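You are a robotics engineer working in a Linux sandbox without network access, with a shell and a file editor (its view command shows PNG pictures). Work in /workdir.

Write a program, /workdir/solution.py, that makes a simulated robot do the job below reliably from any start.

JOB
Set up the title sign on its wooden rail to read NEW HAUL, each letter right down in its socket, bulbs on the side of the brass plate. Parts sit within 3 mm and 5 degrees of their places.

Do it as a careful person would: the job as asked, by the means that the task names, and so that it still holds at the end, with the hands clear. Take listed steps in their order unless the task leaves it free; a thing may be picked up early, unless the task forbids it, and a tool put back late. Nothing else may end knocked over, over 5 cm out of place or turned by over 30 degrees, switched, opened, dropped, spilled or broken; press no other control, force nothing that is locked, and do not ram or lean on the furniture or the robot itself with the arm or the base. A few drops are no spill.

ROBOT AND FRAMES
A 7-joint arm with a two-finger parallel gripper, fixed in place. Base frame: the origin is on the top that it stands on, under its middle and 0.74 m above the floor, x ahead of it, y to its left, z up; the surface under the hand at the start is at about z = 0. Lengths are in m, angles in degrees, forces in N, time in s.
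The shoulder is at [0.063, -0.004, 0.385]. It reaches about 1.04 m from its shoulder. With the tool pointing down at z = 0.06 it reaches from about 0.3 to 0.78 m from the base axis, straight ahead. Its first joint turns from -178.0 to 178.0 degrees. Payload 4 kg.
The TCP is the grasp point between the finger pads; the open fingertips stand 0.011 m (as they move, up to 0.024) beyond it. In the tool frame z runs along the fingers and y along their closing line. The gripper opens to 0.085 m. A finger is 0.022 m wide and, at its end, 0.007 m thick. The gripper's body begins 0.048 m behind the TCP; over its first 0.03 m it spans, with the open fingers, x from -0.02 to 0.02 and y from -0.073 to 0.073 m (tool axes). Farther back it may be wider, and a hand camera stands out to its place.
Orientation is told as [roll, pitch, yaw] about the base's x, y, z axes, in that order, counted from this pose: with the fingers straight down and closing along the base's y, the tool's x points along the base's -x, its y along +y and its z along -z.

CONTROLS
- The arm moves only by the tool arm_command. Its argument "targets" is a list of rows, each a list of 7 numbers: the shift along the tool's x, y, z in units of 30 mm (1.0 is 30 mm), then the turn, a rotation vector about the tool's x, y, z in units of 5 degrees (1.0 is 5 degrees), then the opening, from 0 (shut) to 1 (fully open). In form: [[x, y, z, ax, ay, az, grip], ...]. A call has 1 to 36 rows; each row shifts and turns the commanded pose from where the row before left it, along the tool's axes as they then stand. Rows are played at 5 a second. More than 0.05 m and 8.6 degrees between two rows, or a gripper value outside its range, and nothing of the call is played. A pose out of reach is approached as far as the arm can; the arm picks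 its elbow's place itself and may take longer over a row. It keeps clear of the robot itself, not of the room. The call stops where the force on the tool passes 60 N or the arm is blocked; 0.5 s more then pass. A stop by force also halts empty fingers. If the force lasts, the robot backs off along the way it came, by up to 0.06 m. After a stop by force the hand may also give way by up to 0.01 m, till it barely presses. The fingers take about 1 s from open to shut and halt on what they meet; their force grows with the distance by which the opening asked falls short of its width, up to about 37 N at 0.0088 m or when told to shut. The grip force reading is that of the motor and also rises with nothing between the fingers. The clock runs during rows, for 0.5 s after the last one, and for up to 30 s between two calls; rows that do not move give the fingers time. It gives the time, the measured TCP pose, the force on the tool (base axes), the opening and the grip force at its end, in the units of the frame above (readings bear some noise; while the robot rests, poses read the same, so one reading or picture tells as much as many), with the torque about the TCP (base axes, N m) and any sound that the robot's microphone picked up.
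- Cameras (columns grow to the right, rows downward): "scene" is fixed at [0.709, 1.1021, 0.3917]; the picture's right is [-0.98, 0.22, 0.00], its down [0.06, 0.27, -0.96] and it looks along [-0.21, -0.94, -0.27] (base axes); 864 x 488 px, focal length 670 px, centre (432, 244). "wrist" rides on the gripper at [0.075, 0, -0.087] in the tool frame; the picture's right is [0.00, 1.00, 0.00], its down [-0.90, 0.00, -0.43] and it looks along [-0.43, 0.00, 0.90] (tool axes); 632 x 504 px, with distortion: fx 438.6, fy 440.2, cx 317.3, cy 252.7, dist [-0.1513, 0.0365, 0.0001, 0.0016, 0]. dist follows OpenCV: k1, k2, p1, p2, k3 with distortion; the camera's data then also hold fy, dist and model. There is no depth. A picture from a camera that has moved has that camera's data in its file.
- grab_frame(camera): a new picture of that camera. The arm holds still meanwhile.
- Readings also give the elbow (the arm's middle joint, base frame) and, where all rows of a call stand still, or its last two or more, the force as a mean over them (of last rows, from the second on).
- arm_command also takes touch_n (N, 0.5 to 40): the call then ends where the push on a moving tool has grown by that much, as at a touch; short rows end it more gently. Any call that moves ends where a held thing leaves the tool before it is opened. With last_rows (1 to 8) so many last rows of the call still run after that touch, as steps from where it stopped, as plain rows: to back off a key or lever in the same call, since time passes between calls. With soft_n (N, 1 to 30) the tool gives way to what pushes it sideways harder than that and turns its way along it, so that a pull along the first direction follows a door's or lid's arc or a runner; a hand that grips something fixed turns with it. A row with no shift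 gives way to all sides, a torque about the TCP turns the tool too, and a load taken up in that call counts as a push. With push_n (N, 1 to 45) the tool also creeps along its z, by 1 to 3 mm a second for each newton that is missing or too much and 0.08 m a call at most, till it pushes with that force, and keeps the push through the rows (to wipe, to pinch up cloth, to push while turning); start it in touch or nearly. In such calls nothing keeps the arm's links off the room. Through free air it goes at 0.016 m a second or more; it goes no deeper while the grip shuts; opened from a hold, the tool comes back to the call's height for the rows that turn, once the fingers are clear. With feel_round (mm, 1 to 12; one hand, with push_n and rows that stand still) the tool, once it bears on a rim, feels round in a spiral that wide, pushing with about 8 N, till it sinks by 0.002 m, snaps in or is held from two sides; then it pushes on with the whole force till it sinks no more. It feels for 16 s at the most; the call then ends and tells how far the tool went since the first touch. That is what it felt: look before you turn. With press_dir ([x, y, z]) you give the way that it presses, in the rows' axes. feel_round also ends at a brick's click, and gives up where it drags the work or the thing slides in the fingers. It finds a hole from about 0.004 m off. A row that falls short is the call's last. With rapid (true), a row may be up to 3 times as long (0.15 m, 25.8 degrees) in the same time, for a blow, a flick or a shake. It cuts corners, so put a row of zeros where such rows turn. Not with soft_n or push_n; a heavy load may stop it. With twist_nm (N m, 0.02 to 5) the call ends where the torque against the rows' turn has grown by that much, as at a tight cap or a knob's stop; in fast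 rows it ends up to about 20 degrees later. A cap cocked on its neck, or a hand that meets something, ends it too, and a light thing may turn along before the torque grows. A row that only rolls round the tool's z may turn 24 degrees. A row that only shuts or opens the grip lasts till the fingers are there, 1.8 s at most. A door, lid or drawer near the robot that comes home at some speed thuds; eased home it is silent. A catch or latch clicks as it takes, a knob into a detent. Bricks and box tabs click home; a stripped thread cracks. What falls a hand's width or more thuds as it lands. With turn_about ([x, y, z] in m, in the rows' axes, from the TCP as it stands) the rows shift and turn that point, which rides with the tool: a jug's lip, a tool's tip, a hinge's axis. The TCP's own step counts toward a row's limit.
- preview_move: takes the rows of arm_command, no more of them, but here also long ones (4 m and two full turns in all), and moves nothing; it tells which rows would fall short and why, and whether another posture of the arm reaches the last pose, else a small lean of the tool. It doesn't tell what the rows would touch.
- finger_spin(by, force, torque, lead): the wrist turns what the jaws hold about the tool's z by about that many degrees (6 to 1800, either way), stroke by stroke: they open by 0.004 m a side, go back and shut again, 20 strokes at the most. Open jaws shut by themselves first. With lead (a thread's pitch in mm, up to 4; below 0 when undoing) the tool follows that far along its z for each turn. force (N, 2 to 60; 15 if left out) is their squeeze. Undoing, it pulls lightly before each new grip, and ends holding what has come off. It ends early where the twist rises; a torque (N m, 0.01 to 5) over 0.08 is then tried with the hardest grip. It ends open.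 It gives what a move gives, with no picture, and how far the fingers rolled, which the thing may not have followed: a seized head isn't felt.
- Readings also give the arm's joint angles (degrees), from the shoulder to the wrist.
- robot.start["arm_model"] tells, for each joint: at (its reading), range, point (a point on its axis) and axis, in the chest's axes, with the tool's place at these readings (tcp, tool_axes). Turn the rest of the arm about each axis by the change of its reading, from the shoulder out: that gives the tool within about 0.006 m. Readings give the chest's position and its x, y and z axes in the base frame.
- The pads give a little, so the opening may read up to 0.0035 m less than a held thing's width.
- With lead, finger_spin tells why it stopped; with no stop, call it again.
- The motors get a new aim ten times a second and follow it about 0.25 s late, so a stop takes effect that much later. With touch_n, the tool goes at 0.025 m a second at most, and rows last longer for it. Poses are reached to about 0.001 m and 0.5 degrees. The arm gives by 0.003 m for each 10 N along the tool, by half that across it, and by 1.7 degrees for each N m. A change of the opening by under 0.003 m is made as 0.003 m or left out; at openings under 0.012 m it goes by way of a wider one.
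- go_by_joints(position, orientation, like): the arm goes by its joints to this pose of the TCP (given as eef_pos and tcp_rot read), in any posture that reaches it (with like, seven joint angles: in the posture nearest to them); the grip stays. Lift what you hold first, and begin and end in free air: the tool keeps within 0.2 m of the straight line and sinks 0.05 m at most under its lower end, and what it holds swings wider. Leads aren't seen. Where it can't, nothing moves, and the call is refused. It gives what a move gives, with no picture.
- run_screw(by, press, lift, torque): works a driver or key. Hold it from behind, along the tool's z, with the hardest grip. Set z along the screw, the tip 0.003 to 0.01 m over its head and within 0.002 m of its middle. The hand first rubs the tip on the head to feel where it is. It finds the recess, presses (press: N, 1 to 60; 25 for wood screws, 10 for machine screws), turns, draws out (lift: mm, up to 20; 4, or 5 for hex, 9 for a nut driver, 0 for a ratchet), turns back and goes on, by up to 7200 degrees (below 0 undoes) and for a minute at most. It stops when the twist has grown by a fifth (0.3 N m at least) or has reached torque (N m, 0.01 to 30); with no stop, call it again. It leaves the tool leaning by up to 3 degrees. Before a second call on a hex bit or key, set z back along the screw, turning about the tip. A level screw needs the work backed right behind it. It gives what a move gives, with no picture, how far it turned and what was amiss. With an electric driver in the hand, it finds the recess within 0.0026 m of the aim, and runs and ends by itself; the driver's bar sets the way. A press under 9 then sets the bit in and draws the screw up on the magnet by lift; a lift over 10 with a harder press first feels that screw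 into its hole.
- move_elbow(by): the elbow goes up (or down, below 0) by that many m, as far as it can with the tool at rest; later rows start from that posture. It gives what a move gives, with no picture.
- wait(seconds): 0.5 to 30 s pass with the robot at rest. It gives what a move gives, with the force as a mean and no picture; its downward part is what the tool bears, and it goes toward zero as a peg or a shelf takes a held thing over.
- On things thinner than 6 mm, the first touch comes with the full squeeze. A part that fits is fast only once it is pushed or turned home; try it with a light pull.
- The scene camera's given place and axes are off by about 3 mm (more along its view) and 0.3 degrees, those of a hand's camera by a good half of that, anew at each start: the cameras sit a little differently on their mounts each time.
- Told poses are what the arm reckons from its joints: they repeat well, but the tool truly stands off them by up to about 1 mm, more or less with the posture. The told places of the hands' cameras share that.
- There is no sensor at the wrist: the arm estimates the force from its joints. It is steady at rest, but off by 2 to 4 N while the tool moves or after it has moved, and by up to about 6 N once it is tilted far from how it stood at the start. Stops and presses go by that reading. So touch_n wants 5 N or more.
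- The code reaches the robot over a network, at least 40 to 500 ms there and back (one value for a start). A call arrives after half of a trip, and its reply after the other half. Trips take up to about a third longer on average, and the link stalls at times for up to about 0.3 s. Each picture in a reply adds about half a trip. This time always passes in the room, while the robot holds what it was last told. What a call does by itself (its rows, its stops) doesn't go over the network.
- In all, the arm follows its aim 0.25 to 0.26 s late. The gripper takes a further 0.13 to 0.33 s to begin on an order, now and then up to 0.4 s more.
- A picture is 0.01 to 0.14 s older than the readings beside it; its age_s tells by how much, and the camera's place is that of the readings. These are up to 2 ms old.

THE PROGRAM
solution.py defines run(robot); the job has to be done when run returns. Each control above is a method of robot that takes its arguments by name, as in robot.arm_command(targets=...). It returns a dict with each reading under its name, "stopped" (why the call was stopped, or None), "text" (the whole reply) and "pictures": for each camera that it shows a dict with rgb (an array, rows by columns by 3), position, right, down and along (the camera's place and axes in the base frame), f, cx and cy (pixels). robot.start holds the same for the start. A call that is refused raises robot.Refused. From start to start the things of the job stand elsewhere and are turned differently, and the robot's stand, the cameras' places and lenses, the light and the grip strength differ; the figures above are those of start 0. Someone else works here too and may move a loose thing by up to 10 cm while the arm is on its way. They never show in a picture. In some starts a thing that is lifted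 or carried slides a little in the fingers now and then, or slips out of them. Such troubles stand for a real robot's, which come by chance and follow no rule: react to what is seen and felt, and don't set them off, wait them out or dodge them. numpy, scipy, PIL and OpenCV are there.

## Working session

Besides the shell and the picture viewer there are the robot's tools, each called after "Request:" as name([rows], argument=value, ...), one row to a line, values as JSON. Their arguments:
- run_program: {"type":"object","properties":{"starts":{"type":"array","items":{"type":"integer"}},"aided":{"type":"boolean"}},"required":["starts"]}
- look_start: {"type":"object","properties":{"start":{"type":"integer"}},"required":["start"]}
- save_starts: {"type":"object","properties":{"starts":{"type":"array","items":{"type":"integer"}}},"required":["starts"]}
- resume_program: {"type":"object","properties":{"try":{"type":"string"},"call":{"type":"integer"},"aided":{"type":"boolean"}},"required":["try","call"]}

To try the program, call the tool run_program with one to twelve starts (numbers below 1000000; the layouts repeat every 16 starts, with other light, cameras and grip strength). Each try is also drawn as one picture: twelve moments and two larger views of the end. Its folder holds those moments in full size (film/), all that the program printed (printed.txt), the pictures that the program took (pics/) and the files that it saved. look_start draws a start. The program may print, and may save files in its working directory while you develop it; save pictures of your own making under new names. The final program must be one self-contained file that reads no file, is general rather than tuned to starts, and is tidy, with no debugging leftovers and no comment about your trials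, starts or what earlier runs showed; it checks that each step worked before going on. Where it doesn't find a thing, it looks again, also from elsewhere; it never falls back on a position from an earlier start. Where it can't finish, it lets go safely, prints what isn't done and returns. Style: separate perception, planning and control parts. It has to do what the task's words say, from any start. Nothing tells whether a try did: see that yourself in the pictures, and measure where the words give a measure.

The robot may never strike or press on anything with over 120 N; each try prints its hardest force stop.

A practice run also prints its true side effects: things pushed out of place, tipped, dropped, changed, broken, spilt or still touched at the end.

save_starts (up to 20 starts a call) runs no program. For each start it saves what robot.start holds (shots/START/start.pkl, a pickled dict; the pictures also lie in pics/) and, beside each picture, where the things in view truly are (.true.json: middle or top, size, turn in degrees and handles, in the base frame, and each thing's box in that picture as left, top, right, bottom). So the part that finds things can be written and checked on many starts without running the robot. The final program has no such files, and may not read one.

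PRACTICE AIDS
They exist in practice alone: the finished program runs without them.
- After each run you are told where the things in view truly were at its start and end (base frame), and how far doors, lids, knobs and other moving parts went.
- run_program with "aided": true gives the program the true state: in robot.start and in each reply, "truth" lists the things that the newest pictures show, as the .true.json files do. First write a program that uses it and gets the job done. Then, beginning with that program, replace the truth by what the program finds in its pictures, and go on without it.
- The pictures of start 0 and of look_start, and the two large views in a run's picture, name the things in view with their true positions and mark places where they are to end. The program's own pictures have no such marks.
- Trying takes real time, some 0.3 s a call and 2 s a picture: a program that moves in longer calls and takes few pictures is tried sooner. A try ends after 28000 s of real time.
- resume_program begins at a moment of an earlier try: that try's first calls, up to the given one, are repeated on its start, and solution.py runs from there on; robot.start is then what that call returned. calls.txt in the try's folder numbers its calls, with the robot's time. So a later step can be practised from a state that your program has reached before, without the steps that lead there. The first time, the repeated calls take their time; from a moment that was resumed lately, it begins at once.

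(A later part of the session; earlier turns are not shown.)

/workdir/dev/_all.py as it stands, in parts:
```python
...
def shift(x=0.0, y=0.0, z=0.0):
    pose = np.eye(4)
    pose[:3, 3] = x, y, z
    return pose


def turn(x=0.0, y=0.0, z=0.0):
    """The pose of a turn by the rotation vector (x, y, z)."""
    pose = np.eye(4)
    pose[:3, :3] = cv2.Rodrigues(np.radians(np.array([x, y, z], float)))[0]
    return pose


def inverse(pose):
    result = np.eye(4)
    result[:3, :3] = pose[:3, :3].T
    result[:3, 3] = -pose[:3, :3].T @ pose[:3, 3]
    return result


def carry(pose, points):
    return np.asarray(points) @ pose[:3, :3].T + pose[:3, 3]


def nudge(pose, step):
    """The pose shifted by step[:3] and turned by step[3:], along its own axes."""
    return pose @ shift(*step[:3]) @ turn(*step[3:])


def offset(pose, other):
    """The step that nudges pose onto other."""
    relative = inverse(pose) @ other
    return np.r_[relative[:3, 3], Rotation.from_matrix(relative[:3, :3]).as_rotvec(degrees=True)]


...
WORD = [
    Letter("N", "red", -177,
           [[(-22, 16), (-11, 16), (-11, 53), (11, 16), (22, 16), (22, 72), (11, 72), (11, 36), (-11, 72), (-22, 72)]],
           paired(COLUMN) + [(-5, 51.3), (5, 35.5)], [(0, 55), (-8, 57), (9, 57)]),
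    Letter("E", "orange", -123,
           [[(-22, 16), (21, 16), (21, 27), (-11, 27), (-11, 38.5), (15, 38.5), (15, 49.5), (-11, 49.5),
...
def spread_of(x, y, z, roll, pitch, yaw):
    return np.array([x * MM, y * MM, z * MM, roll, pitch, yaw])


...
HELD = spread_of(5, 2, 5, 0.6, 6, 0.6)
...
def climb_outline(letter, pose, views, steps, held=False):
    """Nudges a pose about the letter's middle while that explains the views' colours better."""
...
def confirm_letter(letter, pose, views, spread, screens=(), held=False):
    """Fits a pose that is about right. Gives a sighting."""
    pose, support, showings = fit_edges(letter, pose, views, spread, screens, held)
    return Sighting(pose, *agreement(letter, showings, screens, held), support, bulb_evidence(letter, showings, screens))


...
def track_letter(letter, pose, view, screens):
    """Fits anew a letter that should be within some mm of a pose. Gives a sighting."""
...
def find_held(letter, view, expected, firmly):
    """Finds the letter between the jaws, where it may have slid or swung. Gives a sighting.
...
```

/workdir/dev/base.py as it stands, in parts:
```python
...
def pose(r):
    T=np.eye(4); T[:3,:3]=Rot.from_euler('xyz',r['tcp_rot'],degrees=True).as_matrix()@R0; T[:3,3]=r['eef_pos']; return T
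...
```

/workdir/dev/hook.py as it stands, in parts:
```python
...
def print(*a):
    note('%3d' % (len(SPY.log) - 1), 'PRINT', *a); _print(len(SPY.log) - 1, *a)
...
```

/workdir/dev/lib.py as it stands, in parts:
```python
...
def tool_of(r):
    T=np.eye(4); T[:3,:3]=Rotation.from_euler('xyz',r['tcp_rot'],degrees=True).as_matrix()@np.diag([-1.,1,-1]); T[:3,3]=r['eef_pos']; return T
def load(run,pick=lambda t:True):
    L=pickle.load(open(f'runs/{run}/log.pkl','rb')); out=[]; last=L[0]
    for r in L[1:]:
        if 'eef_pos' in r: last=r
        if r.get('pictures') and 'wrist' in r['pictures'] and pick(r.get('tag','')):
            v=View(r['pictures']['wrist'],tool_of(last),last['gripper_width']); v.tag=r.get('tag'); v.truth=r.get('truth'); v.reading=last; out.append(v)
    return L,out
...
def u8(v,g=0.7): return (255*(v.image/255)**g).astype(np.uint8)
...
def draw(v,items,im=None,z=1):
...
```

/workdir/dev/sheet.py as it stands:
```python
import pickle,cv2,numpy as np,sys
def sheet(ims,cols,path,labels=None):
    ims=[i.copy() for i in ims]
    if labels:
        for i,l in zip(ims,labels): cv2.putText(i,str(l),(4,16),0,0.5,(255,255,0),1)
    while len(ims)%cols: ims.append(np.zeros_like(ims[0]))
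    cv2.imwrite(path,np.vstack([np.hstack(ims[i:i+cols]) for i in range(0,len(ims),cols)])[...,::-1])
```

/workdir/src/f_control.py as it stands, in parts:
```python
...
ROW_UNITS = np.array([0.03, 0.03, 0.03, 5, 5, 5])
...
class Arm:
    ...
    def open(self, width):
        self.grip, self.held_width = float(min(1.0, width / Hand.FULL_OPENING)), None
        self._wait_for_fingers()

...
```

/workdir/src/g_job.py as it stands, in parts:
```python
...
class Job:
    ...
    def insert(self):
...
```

```bash
cd /workdir && cat runs/010_start2/notes.txt | cut -c1-170; cat > dev/calls.py <<'E'
from lib import *
L=pickle.load(open(f'runs/{sys.argv[1]}/log.pkl','rb')); a,b=int(sys.argv[2]),int(sys.argv[3])
for i,r in enumerate(L):
    if a<=i<=b and i:
        if 'eef_pos' in r:
            if r['call']!='wait': print(i,r['tag'],len(r['args'].get('targets',[])),r['clock'],(np.array(r['eef_pos'])*1e3).round(1).tolist(),r['tcp_rot'],r['wrist_force'],r['gripper_width'],'j7',r['joint angles'][-1],(r['stopped'] or '')[:70])
        else: print(i,r['tag'],'PICTURE')
E
python dev/calls.py 010_start2 15 62
```

```text
  0 refit_rail sup 0.83 moved [12.8 -2.1 -2.0 -0.2 -0.1 0.1]
  0 refit_rail sup 0.88 moved [-12.7 2.1 -2.1 0.2 0.1 0.1]
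 16 find_standing N ov 0.92 sup 0.90 shown 2.8 bulbs 6 lead 15 at [287.2 11.0 -1.3 0.0 0.0 23.7]
 16 find_standing E ov 0.97 sup 0.96 shown 2.6 bulbs 0 lead 8 at [442.2 252.7 -1.0 -0.1 0.1 -91.6]
 16 find_standing W ov 0.97 sup 0.97 shown 2.1 bulbs 10 lead 17 at [581.1 3.6 -0.9 -0.0 0.1 157.3]
 16 find_standing H None
 16 find_standing A ov 0.95 sup 0.89 shown 1.8 bulbs 8 lead 11 at [694.7 146.1 -2.0 0.3 -0.2 -153.1]
 16 find_standing U ov 0.93 sup 0.95 shown 2.6 bulbs 11 lead 15 at [519.4 315.3 -1.9 0.1 -0.1 -75.4]
 16 find_standing L ov 0.98 sup 0.99 shown 2.0 bulbs 0 lead 22 at [344.2 178.5 -0.9 -0.0 -0.0 -73.9]
 16 refit_rail sup 0.87 moved [2.7 0.2 -0.9 -0.0 0.1 -0.0]
 16 refit_rail sup 0.91 moved [-2.5 -0.1 -0.9 0.0 -0.1 -0.0]
 16 find_at_socket H None
 31 find_standing H ov 0.98 sup 0.85 shown 2.6 bulbs 12 lead 23 at [445.0 -140.8 -2.7 0.2 -0.3 -125.3]
 31 find_fallen H ov 0.98 sup 0.85 shown 2.6 bulbs 12 lead 22 at [445.2 -140.9 -2.9 0.3 -0.4 -125.4]
 31 find_at_socket H None
 31 plan_transfer N seat True cost 1.6 hold [0.0 0.0 -55.0 0.0 -20.0 -0.0] roll 0 open 40
 37 track_letter N ov 0.94 sup 0.97 shown 0.8 bulbs 0 lead 0 at [288.6 10.3 -2.0 -0.1 -0.0 23.0] moved [1.0 -1.2 -2.0 -0.1 0.0 -0.7]
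 40 track_letter N ov 0.94 sup 0.93 shown 0.8 bulbs 0 lead 0 at [288.7 10.5 -2.0 -0.0 -0.2 22.9] moved [0.1 0.2 -2.0 -0.1 -0.2 -0.1]
 47 find_held N ov 0.96 sup 0.87 moved [0.1 -0.1 -1.5 -0.2 -0.1 0.0]
 53 find_held N ov 0.97 sup 0.88 moved [-0.5 1.2 -0.3 -0.1 -0.2 0.2]
 53 refit_rail sup 0.87 moved [0.9 -0.7 -2.0 0.0 0.0 0.1]
 57 find_held N ov 0.97 sup 0.84 moved [-0.3 0.1 -0.2 0.0 0.3 0.0]
 57 refit_rail sup 0.87 moved [-0.1 0.5 -1.5 -0.1 -0.1 0.1]
 64 plan_transfer E seat True cost 0.0 hold [0.0 0.0 -57.0 -0.0 5.0 0.0] roll 0 open 40
 71 track_letter E ov 1.00 sup 0.90 shown 0.7 bulbs 0 lead 0 at [442.5 251.2 -0.4 0.0 0.1 -92.2] moved [1.5 0.4 -0.4 -0.0 0.0 -0.6]
 75 track_letter E ov 1.00 sup 0.85 shown 0.8 bulbs 0 lead 0 at [442.4 251.2 -1.4 -0.3 -0.1 -92.2] moved [-0.0 -0.1 -1.4 -0.1 -0.2 0.0]
 84 find_held E ov 0.92 sup 0.97 moved [0.1 1.0 -1.6 -0.1 -0.5 -0.1]
 90 find_held E ov 0.91 sup 0.88 moved [-0.5 -0.0 0.2 0.0 0.5 0.0]
 90 refit_rail sup 1.00 moved [1.0 -0.5 -1.0 -0.0 -0.0 -0.3]
 94 find_held E ov 0.91 sup 0.89 moved [-0.1 -0.0 -0.1 -0.0 -0.0 -0.0]
 94 refit_rail sup 0.98 moved [-0.2 0.4 -1.5 -0.0 -0.1 0.1]
100 plan_transfer W seat True cost 0.0 hold [0.0 0.0 -55.0 0.0 0.0 0.0] roll 0 open 40
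107 track_letter W ov 1.00 sup 0.97 shown 0.6 bulbs 0 lead 0 at [581.2 3.8 -1.9 -0.1 0.0 157.1] moved [-0.0 -0.2 -1.9 -0.0 0.0 -0.2]
110 track_letter W ov 1.00 sup 0.97 shown 0.7 bulbs 0 lead 0 at [581.2 3.7 -1.8 -0.0 -0.0 157.2] moved [0.0 0.2 -1.8 -0.0 0.0 0.0]
118 find_held W ov 0.93 sup 0.86 moved [-0.3 0.6 -1.0 -0.1 0.3 -0.0]
120 PRINT W: it slipped out of the fingers
134 find_standing N None
134 find_standing E None
134 find_standing W None
134 find_standing H ov 0.99 sup 0.80 shown 1.7 bulbs 7 lead 8 at [443.4 -140.9 -1.4 0.0 -0.3 -124.9]
134 find_standing A ov 0.95 sup 0.88 shown 1.1 bulbs 2 lead 4 at [702.5 152.2 -1.2 -0.0 -0.0 -144.0]
134 find_standing U ov 0.92 sup 0.97 shown 1.4 bulbs 7 lead 16 at [519.4 314.9 -1.4 -0.0 -0.1 -75.9]
134 find_standing L ov 0.98 sup 0.89 shown 1.2 bulbs 0 lead 14 at [344.2 178.0 -0.4 -0.0 0.0 -72.7]
134 refit_rail sup 0.78 moved [2.5 1.1 -1.9 -0.1 0.1 -0.0]
134 refit_rail sup 0.81 moved [-2.5 -1.2 -1.9 0.1 -0.1 -0.0]
134 find_at_socket N ov 0.89 sup 0.78 shown 2.1 bulbs 10 lead 12 at [655.2 218.3 15.8 0.0 -1.3 -135.6]
134 find_at_socket E ov 0.95 sup 0.82 shown 1.5 bulbs 4 lead 5 at [616.3 180.7 15.8 0.2 -1.6 -134.5]
134 find_at_socket W None
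149 find_standing E None
149 find_fallen E ov 0.97 sup 0.83 shown 2.7 bulbs 9 lead 21 at [616.4 182.1 16.1 -0.1 -0.3 -135.6]
149 find_at_socket E ov 0.97 sup 0.82 shown 2.7 bulbs 9 lead 21 at [616.4 182.0 16.3 -0.1 -0.3 -135.6]
164 find_standing W None
164 find_fallen W ov 0.98 sup 0.97 shown 3.0 bulbs 0 lead 14 at [659.7 94.3 8.5 1.3 94.5 151.3]
164 find_at_socket W None
179 find_standing A ov 0.96 sup 0.86 shown 1.9 bulbs 6 lead 12 at [703.3 153.2 -2.3 0.2 -0.1 -144.0]
179 find_fallen A ov 0.96 sup 0.86 shown 1.9 bulbs 6 lead 12 at [703.4 153.3 -2.9 0.3 -0.1 -144.0]
179 find_at_socket A None
179 plan_transfer W seat False cost 1.2 hold [0.0 -15.1 -19.7 -49.0 49.0 80.0] roll 0 open 68
184 track_letter W ov 1.00 sup 0.96 shown 1.0 bulbs 0 lead 0 at [659.7 95.1 8.7 0.9 94.8 151.0] moved [-0.0 -0.2 0.8 0.3 0.2 -0.2]
187 track_letter W ov 1.00 sup 0.94 shown 1.0 bulbs 0 lead 0 at [659.8 95.2 8.6 1.1 94.8 151.1] moved [-0.1 -0.1 0.1 -0.1 -0.1 0.1]
195 find_held W ov 0.90 sup 0.38 moved [-0.8 -1.4 2.3 8.1 0.6 0.6]
16 survey PICTURE
17 survey/search PICTURE
18 survey/search/go 14 36.2 [412.3, -52.7, 234.0] [-0.1, -9.6, -76.1] [0.0, 0.9, 0.3] 0.0852 j7 85.8 
19 survey/search/go/move 1 37.2 [412.3, -51.3, 233.4] [-0.1, -9.7, -76.0] [-0.6, 1.3, 0.6] 0.0852 j7 85.4 
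21 survey/search PICTURE
22 survey/search/go 21 44.1 [492.0, -166.0, 247.6] [-0.1, 1.0, 159.1] [-0.2, -0.8, 0.7] 0.0852 j7 9.4 
23 survey/search/go/move 1 45.1 [490.1, -165.8, 247.5] [-0.1, 1.1, 159.3] [0.9, -0.5, 1.2] 0.0852 j7 9.5 
24 survey/search/go/move 1 46.1 [490.4, -164.7, 248.6] [-0.1, 1.1, 158.8] [0.1, 0.1, 0.9] 0.0852 j7 8.9 
26 survey/search PICTURE
27 survey/search/go 21 53.1 [356.8, -196.8, 233.8] [0.0, -9.3, 33.7] [0.3, 0.6, 0.0] 0.0852 j7 -70.3 
28 survey/search/go/move 1 54.0 [356.1, -198.0, 234.1] [0.3, -9.5, 34.3] [0.4, 0.7, -0.5] 0.0852 j7 -69.2 
29 survey/search/go/move 1 55.0 [357.0, -198.0, 233.5] [-0.1, -9.5, 33.9] [-0.2, 0.0, 0.1] 0.0852 j7 -69.6 
31 survey/search PICTURE
32 pick/go 25 68.2 [286.8, 11.8, 154.7] [0.1, -20.2, -156.5] [0.9, 1.0, 1.1] 0.0852 j7 10.0 
33 pick/go/move 1 69.2 [287.7, 10.3, 154.9] [0.3, -19.8, -156.2] [0.2, 1.0, 0.7] 0.0852 j7 10.1 
34 pick/go/move 1 70.1 [287.2, 11.6, 155.5] [-0.4, -19.9, -156.4] [0.0, 0.6, 1.3] 0.0852 j7 10.8 
35 pick/open 3 72.3 [286.8, 11.2, 155.2] [-0.5, -20.0, -156.5] [-0.4, 0.5, 1.5] 0.0399 j7 10.8 
37 pick PICTURE
38 pick/move 2 75.4 [288.5, 10.1, 104.7] [0.0, -20.1, -156.7] [0.3, 0.5, 2.1] 0.0399 j7 9.5 
40 pick PICTURE
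41 pick/move 1 78.5 [288.8, 10.1, 100.1] [0.1, -20.0, -157.2] [0.6, 0.6, 1.9] 0.0399 j7 9.3 
42 pick 6 81.0 [289.0, 11.0, 54.1] [0.1, -20.0, -157.2] [0.2, -0.3, 1.3] 0.0399 j7 8.6 
43 pick/move 1 82.0 [288.5, 10.9, 55.5] [0.1, -19.9, -157.2] [-0.3, -0.4, 0.9] 0.0399 j7 8.6 
44 pick/shut 3 84.1 [288.5, 10.9, 55.4] [0.1, -19.9, -157.2] [-0.3, -0.3, 0.9] 0.018 j7 8.6 
45 pick/rise 6 86.1 [288.4, 10.9, 96.1] [0.1, -19.9, -157.2] [0.4, 0.5, 1.1] 0.018 j7 9.0 
47 pick PICTURE
48 insert/go 2 89.6 [287.8, 10.6, 139.6] [0.0, -19.9, -157.2] [-0.5, 0.2, 0.2] 0.018 j7 9.6 
49 insert/go 32 96.8 [660.1, 210.8, 168.9] [11.0, -24.6, 39.5] [-1.2, -1.1, -1.8] 0.018 j7 -105.5 
50 insert/go/move 1 97.7 [658.4, 211.0, 170.2] [11.0, -24.6, 39.0] [-1.1, -1.7, 0.0] 0.018 j7 -105.7 
51 insert/go/move 1 98.7 [659.7, 210.9, 169.6] [11.0, -24.6, 39.0] [-1.6, -1.1, 0.2] 0.018 j7 -105.8 
53 insert/aim PICTURE
54 insert/move 9 103.5 [656.2, 211.0, 99.0] [11.0, -24.6, 39.6] [-1.3, -1.4, -0.8] 0.018 j7 -97.3 
55 insert/move 1 104.5 [655.8, 212.2, 97.5] [10.6, -25.0, 39.2] [-1.5, -2.3, -0.9] 0.018 j7 -96.6 
57 insert/aim PICTURE
58 insert/move 1 107.9 [656.6, 210.7, 98.8] [10.8, -24.1, 39.5] [-1.9, -0.8, -0.5] 0.018 j7 -98.6 
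59 insert/move 1 108.8 [656.6, 212.2, 98.9] [11.1, -24.4, 39.3] [-1.3, -1.6, -0.2] 0.018 j7 -98.0 
60 insert 7 111.0 [657.1, 212.1, 85.2] [10.7, -24.7, 39.5] [-0.9, -0.8, -0.1] 0.018 j7 -95.4 
61 insert 13 115.1 [653.8, 220.1, 83.1] [0.2, -19.9, 43.9] [0.3, -2.2, -0.3] 0.018 j7 -104.2 
62 insert 8 117.5 [653.3, 220.4, 73.4] [-0.2, -19.9, 44.1] [-1.7, -4.1, 8.5] 0.018 j7 -103.1 
```

View /workdir/runs/010_start2/film.png

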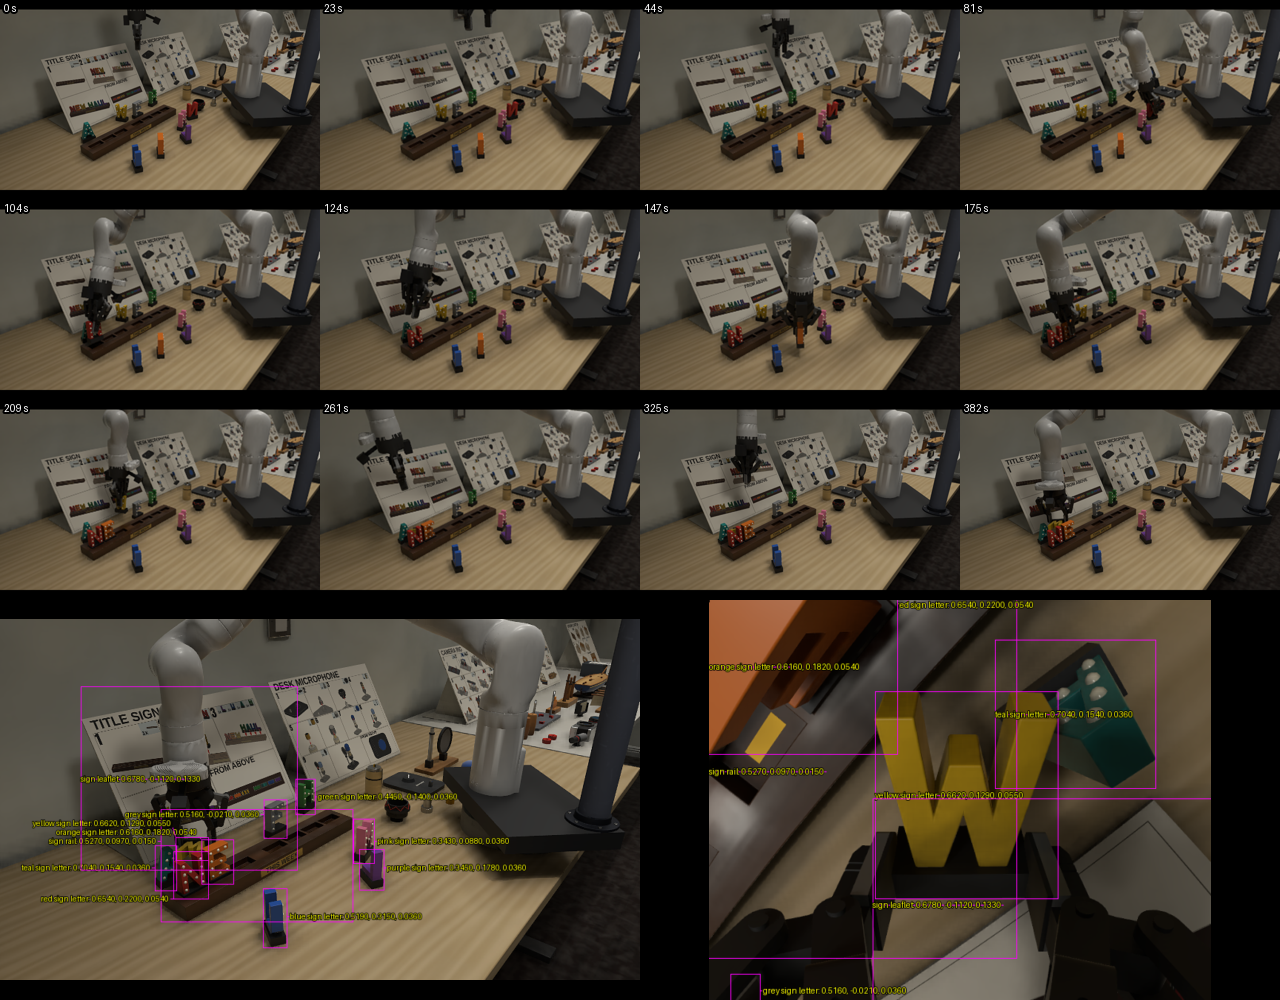

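```bash
cd /workdir && python dev/calls.py 010_start2 108 122; python - <<'E'
import sys; sys.path.insert(0,'dev')
from lib import *
L,V=load('010_start2')
print(L[120]['text'][-400:])
v=V[-1]; l=WORD[2]
g0=track_letter(l,shift(.6598,.0952,.0086)@turn(1.1,94.8,151.1),V[-2],[])
tool=tool_of(L[192]); exp=v.tool@inverse(tool)@g0.pose
g=find_held(l,v,exp,False); print(g.overlap,g.support)
ims=[draw(v,[(l,exp)],z=2)[200:1100,300:1100],draw(v,[(l,g.pose)],z=2)[200:1100,300:1100]]
sheet(ims,2,'v/a.png'); sheet([u8(v) for v in V[:3]],3,'v/b.png')
E
```

```text
108 pick/move 2 197.0 [581.1, 4.2, 105.5] [-0.1, -0.1, -22.8] [0.0, 0.0, 0.3] 0.0396 j7 127.6 
110 pick PICTURE
111 pick/move 1 200.0 [581.6, 3.4, 100.4] [0.2, 0.4, -22.8] [0.3, 0.6, 0.2] 0.0396 j7 128.2 
112 pick/move 1 201.2 [581.2, 3.9, 99.7] [-0.1, -0.1, -22.8] [-0.2, 1.1, 0.9] 0.0396 j7 127.4 
113 pick 6 203.7 [580.8, 3.7, 54.7] [-0.1, -0.1, -22.8] [-0.2, 1.7, 0.8] 0.0396 j7 125.5 
114 pick/move 1 204.7 [581.1, 3.5, 54.7] [-0.1, -0.1, -22.8] [-0.2, 1.6, 0.9] 0.0396 j7 125.5 
115 pick/shut 3 206.7 [581.1, 3.5, 54.7] [-0.1, -0.1, -22.8] [-0.2, 1.6, 1.0] 0.018 j7 125.5 
116 pick/rise 6 208.6 [581.3, 4.2, 95.1] [-0.1, -0.1, -22.8] [0.3, -0.4, -1.7] 0.018 j7 127.1 
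118 pick PICTURE
119 insert/go 3 212.6 [581.3, 3.3, 180.2] [-0.1, -0.1, -22.8] [-1.1, 0.1, 0.0] 0.018 j7 130.9 
120 insert/go 32 217.0 [585.1, 47.1, 180.8] [-2.1, 2.9, -119.2] [-0.5, 0.0, 0.3] 0.0 j7 50.8 stopped in row 19: the held thing left the tool; the commanded pose is
121 survey/go 12 220.2 [429.1, 245.0, 408.0] [0.1, 3.4, -34.0] [-0.3, -0.8, 0.8] 0.0 j7 100.0 
122 survey/go/move 1 221.1 [429.4, 244.9, 406.5] [0.1, 3.6, -34.2] [-0.3, -0.1, 0.8] 0.0 j7 100.0 
9, -0.06]
gripper_width: 0.0
grip_force: 26.5
joint angles: [-5.4, 44.2, -14.1, 86.6, 8.1, 50.4, 50.8]
elbow: [0.35, -0.033, 0.687]
joints allow a turn about the tool's z of: [270.0, -160.0]
chest position: [-0.0001, 0.0001, 0.3848]
chest axes: [[1.0, 0.0, 0.0], [0.0, 1.0, 0.0], [0.0, 0.0, 1.0]]
heard: thud
stopped in row 19: the held thing left the tool; the commanded pose is now the measured one
0.8979727614276768 0.37377690802348335
```

View /workdir/v/a.png

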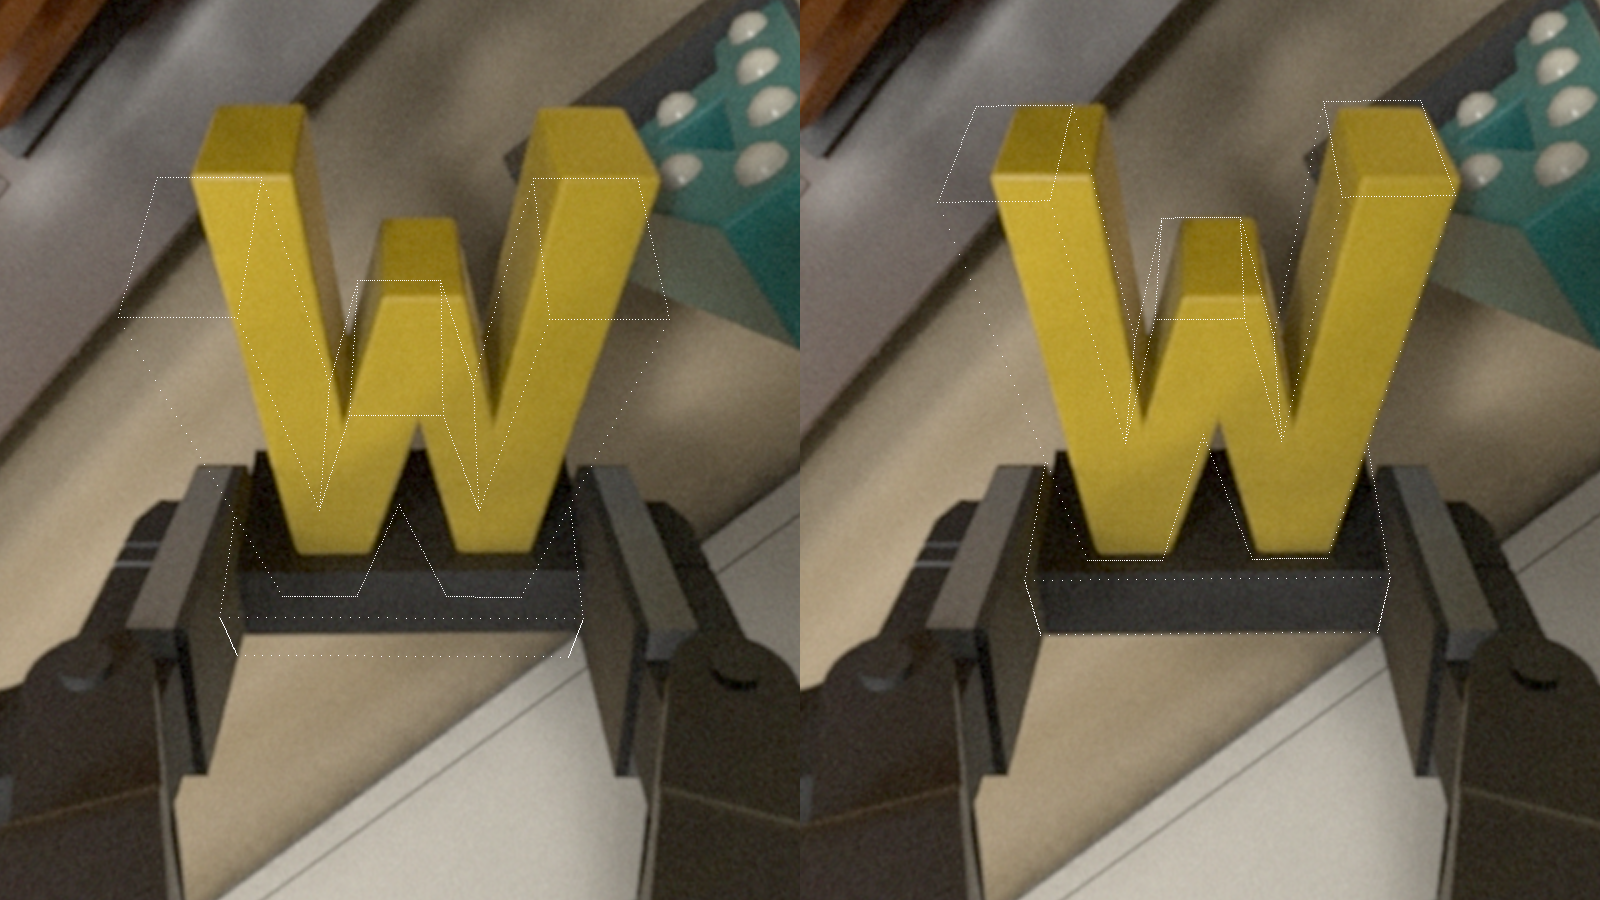

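View /workdir/v/b.png

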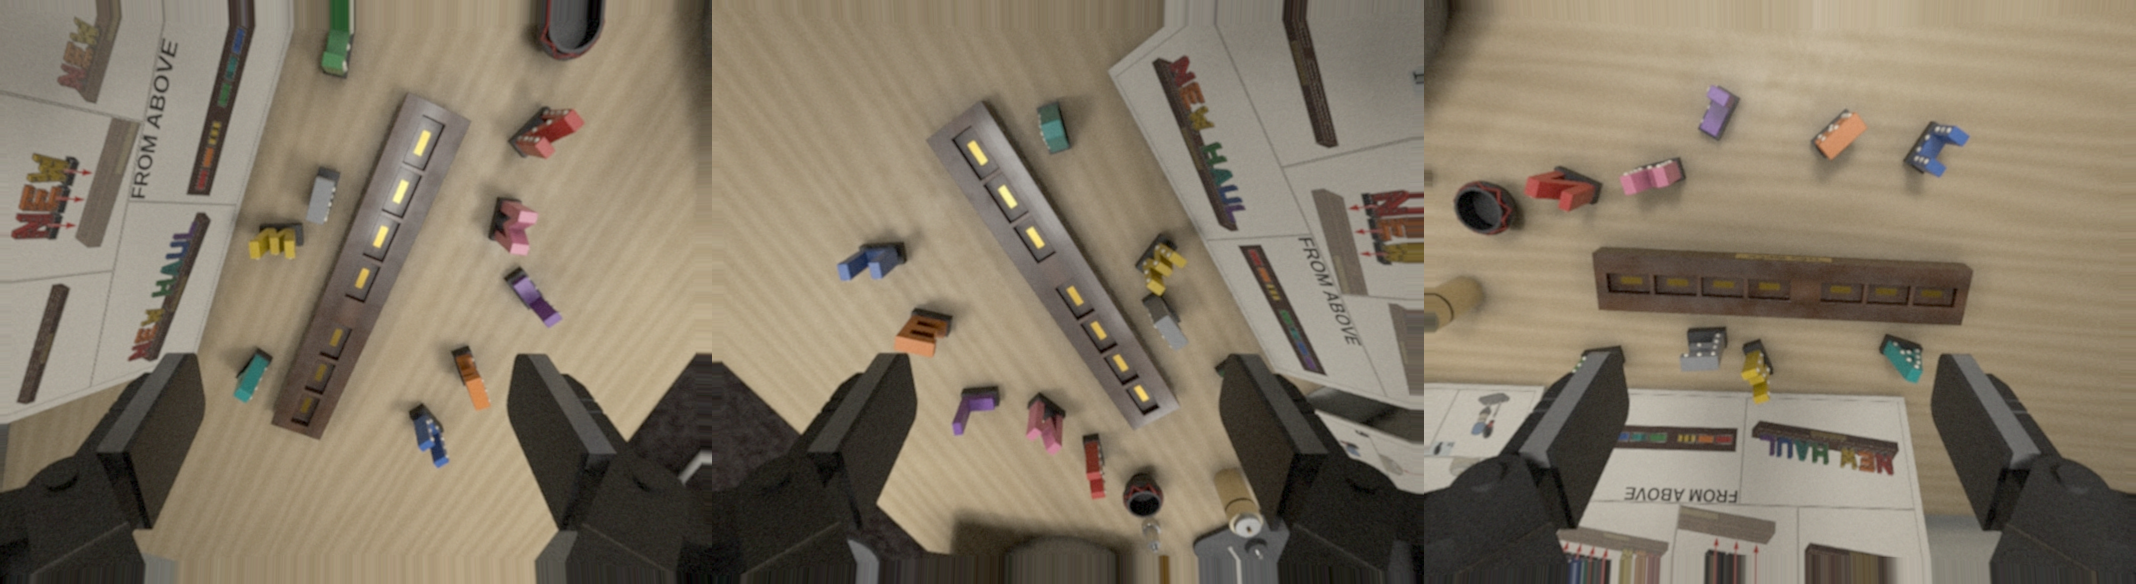

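```bash
cd /workdir && python dev/calls.py 010_start2 183 196; python - <<'E'
import sys; sys.path.insert(0,'dev')
from lib import *
L,V=load('010_start2')
for i in range(184,len(L)):
    for t in L[i].get('truth') or []:
        if 'yellow' in t['name']: print(i,t['centre'],t['yaw'],t['tilt'],t['foot_top_z'])
v=V[-1]; l=WORD[2]
g0=track_letter(l,shift(.6598,.0952,.0086)@turn(1.1,94.8,151.1),V[-2],[])
tool=tool_of(L[192]); exp=v.tool@inverse(tool)@g0.pose
print(g0.pose, carry(g0.pose,l.MIDDLE))
for a in (-25,-20,-15,-10,10,15,20,25):
    p=exp@shift(z=.012)@turn(x=a)@shift(z=-.012)
    p=climb_outline(l,p,[v],spread_of(1,1,1,2,0,0),True)
    g=confirm_letter(l,p,[v],HELD,held=True); print(a,'%.2f %.2f'%(g.overlap,g.support),offset(exp@shift(z=.012),g.pose@shift(z=.012))*[1e3,1e3,1e3,1,1,1],carry(g.pose,l.MIDDLE))
E
```

```text
184 pick PICTURE
185 pick/move 2 369.1 [660.3, 106.6, 81.0] [0.3, -1.4, -91.7] [-0.7, 0.6, 1.0] 0.0681 j7 64.0 
187 pick PICTURE
188 pick/move 1 372.3 [659.6, 106.2, 75.9] [0.4, -1.3, -91.7] [-0.2, 0.4, 2.0] 0.0681 j7 63.9 
189 pick 6 374.9 [659.9, 106.0, 30.7] [0.3, -1.4, -91.7] [-1.0, -0.7, 1.0] 0.0681 j7 63.4 
190 pick/move 1 375.8 [659.8, 106.1, 31.1] [0.4, -0.8, -91.7] [-0.1, -0.3, 0.8] 0.0681 j7 63.7 
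191 pick/move 1 376.8 [660.8, 107.0, 30.2] [-0.2, -1.3, -91.7] [-0.4, 1.1, 0.7] 0.0681 j7 63.7 
192 pick/shut 3 378.8 [660.9, 107.1, 30.4] [-0.1, -1.3, -91.7] [-0.3, 1.3, 1.2] 0.048 j7 63.7 
193 pick/rise 5 380.5 [661.0, 106.8, 70.8] [-0.1, -1.3, -91.7] [-0.9, 1.0, 0.4] 0.0483 j7 64.2 
195 pick PICTURE
184 [0.66, 0.127, 0.026] 178.0 64 [-0.001, 0.053]
185 [0.66, 0.127, 0.026] 178.0 64 [-0.001, 0.053]
186 [0.66, 0.127, 0.026] 178.0 64 [-0.001, 0.053]
187 [0.66, 0.127, 0.026] 178.0 64 [-0.001, 0.053]
188 [0.66, 0.127, 0.026] 178.0 64 [-0.001, 0.053]
189 [0.66, 0.127, 0.026] 178.0 64 [-0.001, 0.053]
190 [0.66, 0.127, 0.026] 178.0 64 [-0.001, 0.053]
191 [0.66, 0.127, 0.026] 178.0 64 [-0.001, 0.053]
192 [0.661, 0.127, 0.026] 179.0 64 [-0.001, 0.052]
193 [0.662, 0.129, 0.056] 177.0 77 [0.036, 0.076]
194 [0.662, 0.129, 0.055] 177.0 77 [0.035, 0.076]
195 [0.662, 0.129, 0.055] 177.0 77 [0.035, 0.076]
[[-1.    -0.017  0.026  0.66 ]
 [ 0.031 -0.436  0.899  0.095]
 [-0.004  0.9    0.436  0.009]
 [ 0.     0.     0.     1.   ]] [0.661 0.128 0.024]
-25 0.56 0.30 [-1.698 -2.847 -0.467 -6.748 -0.164  0.664] [0.662 0.127 0.064]
-20 0.78 0.35 [-2.76  -0.911  6.186 -0.539  0.733  0.336] [0.663 0.133 0.066]
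-15 0.85 0.37 [-1.289 -4.248  5.256 -0.766 -0.121  0.781] [0.662 0.134 0.063]
-10 0.91 0.44 [-1.661 -4.386  3.27   3.707  0.552  0.682] [0.662 0.133 0.06 ]
10 1.00 0.93 [-1.282 -4.698 -1.288 13.835 -1.487  1.643] [0.662 0.13  0.054]
15 1.00 0.93 [-1.282 -4.698 -1.288 13.835 -1.487  1.642] [0.662 0.13  0.054]
20 1.00 0.93 [-1.282 -4.699 -1.288 13.835 -1.487  1.643] [0.662 0.13  0.054]
25 1.00 0.93 [-1.282 -4.698 -1.288 13.836 -1.487  1.641] [0.662 0.13  0.054]
```

```bash
cd /workdir && cat > dev/cmd.py <<'E'
from lib import *
L=pickle.load(open(f'runs/{sys.argv[1]}/log.pkl','rb')); C=tool_of(L[0]); E=[]
for i,r in enumerate(L[1:],1):
    if r['call']=='arm_command':
        for row in r['args']['targets']: C=nudge(C,np.array(row[:6])*ROW_UNITS)
        T=tool_of(r)
        if r['stopped']: C=T; print(i,'stop'); continue
        e=np.r_[(T[:3,3]-C[:3,3])*1e3,Rotation.from_matrix(T[:3,:3]@C[:3,:3].T).as_rotvec(degrees=True)]
        mv=np.sum([np.linalg.norm(row[:3])*30 for row in r['args']['targets']])
        if int(sys.argv[2])<=i<=int(sys.argv[3]): print(i,r['tag'].ljust(16),'%5.1f'%mv,e.round(1))
E
python dev/cmd.py 010_start2 30 118
```

```text
32 pick/go          240.2 [-1.3  0.1 -0.2 -0.1  0.2  0.1]
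33 pick/go/move       0.9 [-0.8 -0.6 -0.3 -0.3 -0.1  0.4]
34 pick/go/move       0.9 [-0.8 -0.1  0.2  0.1 -0.   0.2]
35 pick/open          0.0 [-1.2 -0.5 -0.1  0.2  0.1  0. ]
38 pick/move         50.2 [-1.4 -0.4 -0.4  0.1  0.2  0.4]
41 pick/move          5.0 [-1.1 -0.8 -0.   0.  -0.   0.4]
42 pick              45.1 [-0.8 -0.3 -0.9 -0.1 -0.1  0.3]
43 pick/move          1.1 [-0.9  0.1 -0.4 -0.1 -0.2  0.3]
44 pick/shut          0.0 [-0.9  0.1 -0.5 -0.1 -0.2  0.3]
45 pick/rise         40.0 [-1.2  0.2  0.2 -0.1 -0.2  0.3]
48 insert/go         44.2 [-1.9  0.  -0.5 -0.  -0.2  0.2]
49 insert/go        430.1 [-1.8  1.1 -0.4  0.  -0.1  0.4]
50 insert/go/move     1.4 [-2.5  0.9 -0.1  0.1 -0.1  0.2]
51 insert/go/move     0.8 [-1.9  0.7 -0.4  0.2 -0.  -0.1]
54 insert/move       71.6 [-1.8  0.4  0.5  0.1  0.3  0.3]
55 insert/move        0.9 [-2.2  0.9 -0.4  0.1  0.   0.1]
58 insert/move        1.3 [-2.  -0.1 -0.2 -0.2  0.2  0.1]
59 insert/move        1.0 [-2.1  0.4  0.  -0.1  0.3  0.1]
60 insert            13.4 [-1.7  0.8 -0.3 -0.1 -0.1  0.1]
61 insert            17.6 [-1.   0.8  1.5  0.2  0.1  0.1]
62 insert            14.6 [-0.8  1.1  6.4  0.1 -0.   0.1]
63 insert/let_go/open   0.0 [-0.8 -0.1  5.4  0.1 -0.   0.1]
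64 insert/let_go/rise  60.0 [-2.3  1.1  0.4  0.2  0.   0.2]
65 pick/go           32.6 [-1.8  1.1  1.1  0.1 -0.   0.2]
66 pick/go          214.2 [-2.5  0.8  1.5  0.1 -0.3  0.4]
67 pick/go/move       3.5 [-1.5  0.9  1.6  0.1 -0.  -0. ]
68 pick/go/move       1.0 [-2.   1.2  0.7  0.1  0.3  0.1]
69 pick/open          0.0 [-1.9  1.2  0.8  0.1  0.3  0.1]
72 pick/move         49.2 [-2.7  0.8  0.7  0.   0.2  0.2]
73 pick/move          0.8 [-2.   1.6  0.8 -0.1 -0.   0.4]
76 pick/move          5.2 [-2.2  0.8  1.1 -0.1  0.3 -0.1]
77 pick/move          0.8 [-1.9  1.7  1.4 -0.1  0.1  0.1]
78 pick              45.3 [-1.9  1.   1.  -0.2 -0.1  0.2]
79 pick/move          0.7 [-2.7  0.8  1.  -0.2  0.2 -0.1]
80 pick/move          0.8 [-2.4  1.4  1.2 -0.2 -0.   0.1]
81 pick/shut          0.0 [-2.3  1.4  1.4 -0.2 -0.   0.1]
82 pick/rise         40.0 [-2.1  0.8  1.2 -0.3 -0.   0.1]
85 insert/go         82.9 [-2.1  1.2  1.5 -0.2 -0.   0.1]
86 insert/go        177.7 [-1.9  1.   0.9 -0.2  0.1 -0. ]
87 insert/go/move     7.3 [-2.2  1.  -0.2 -0.2  0.3 -0. ]
88 insert/go/move     1.2 [-2.2  1.7  0.8 -0.2 -0.1 -0.1]
91 insert/move       71.9 [-2.2  1.2  0.   0.1 -0.2  0.4]
92 insert/move        0.5 [-2.5  1.4  0.1 -0.1  0.1  0.3]
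95 insert/move        0.9 [-1.8  1.5  0.5 -0.3 -0.1  0.1]
96 insert            13.4 [-2.3  1.2 -0.1 -0.  -0.3 -0. ]
97 insert            16.9 [-2.9  1.5 -0.5 -0.1  0.  -0. ]
98 insert            12.3 [-2.8  1.8  4.4 -0.1  0.2  0.1]
99 insert/let_go/open   0.0 [-2.8  1.8  4.4 -0.   0.2  0.1]
100 insert/let_go/rise  60.0 [-2.9  1.3  0.4 -0.   0.2  0.1]
101 pick/go            8.8 [-3.   1.1  0.6 -0.   0.2  0.1]
102 pick/go          109.5 [-3.3  1.3  0.7  0.2 -0.   0.2]
103 pick/go           74.3 [-2.2  1.2 -0.   0.1 -0.1  0.2]
104 pick/go/move       1.0 [-2.4  1.2  0.6 -0.  -0.2  0.1]
105 pick/open          0.0 [-2.3  1.2  0.5 -0.  -0.2  0.1]
108 pick/move         50.5 [-2.3  1.5  1.  -0.2 -0.2  0.2]
111 pick/move          4.8 [-2.2  1.1  0.7  0.2  0.1  0.2]
112 pick/move          0.7 [-2.1  1.3  0.4  0.   0.   0.2]
113 pick              44.7 [-2.5  1.4  0.1 -0.1 -0.   0.3]
114 pick/move          0.5 [-2.6  1.2 -0.2 -0.2 -0.1  0.3]
115 pick/shut          0.0 [-2.6  1.2 -0.2 -0.2 -0.1  0.3]
116 pick/rise         40.0 [-2.4  2.1  0.2 -0.2 -0.1  0.3]
120 stop
```

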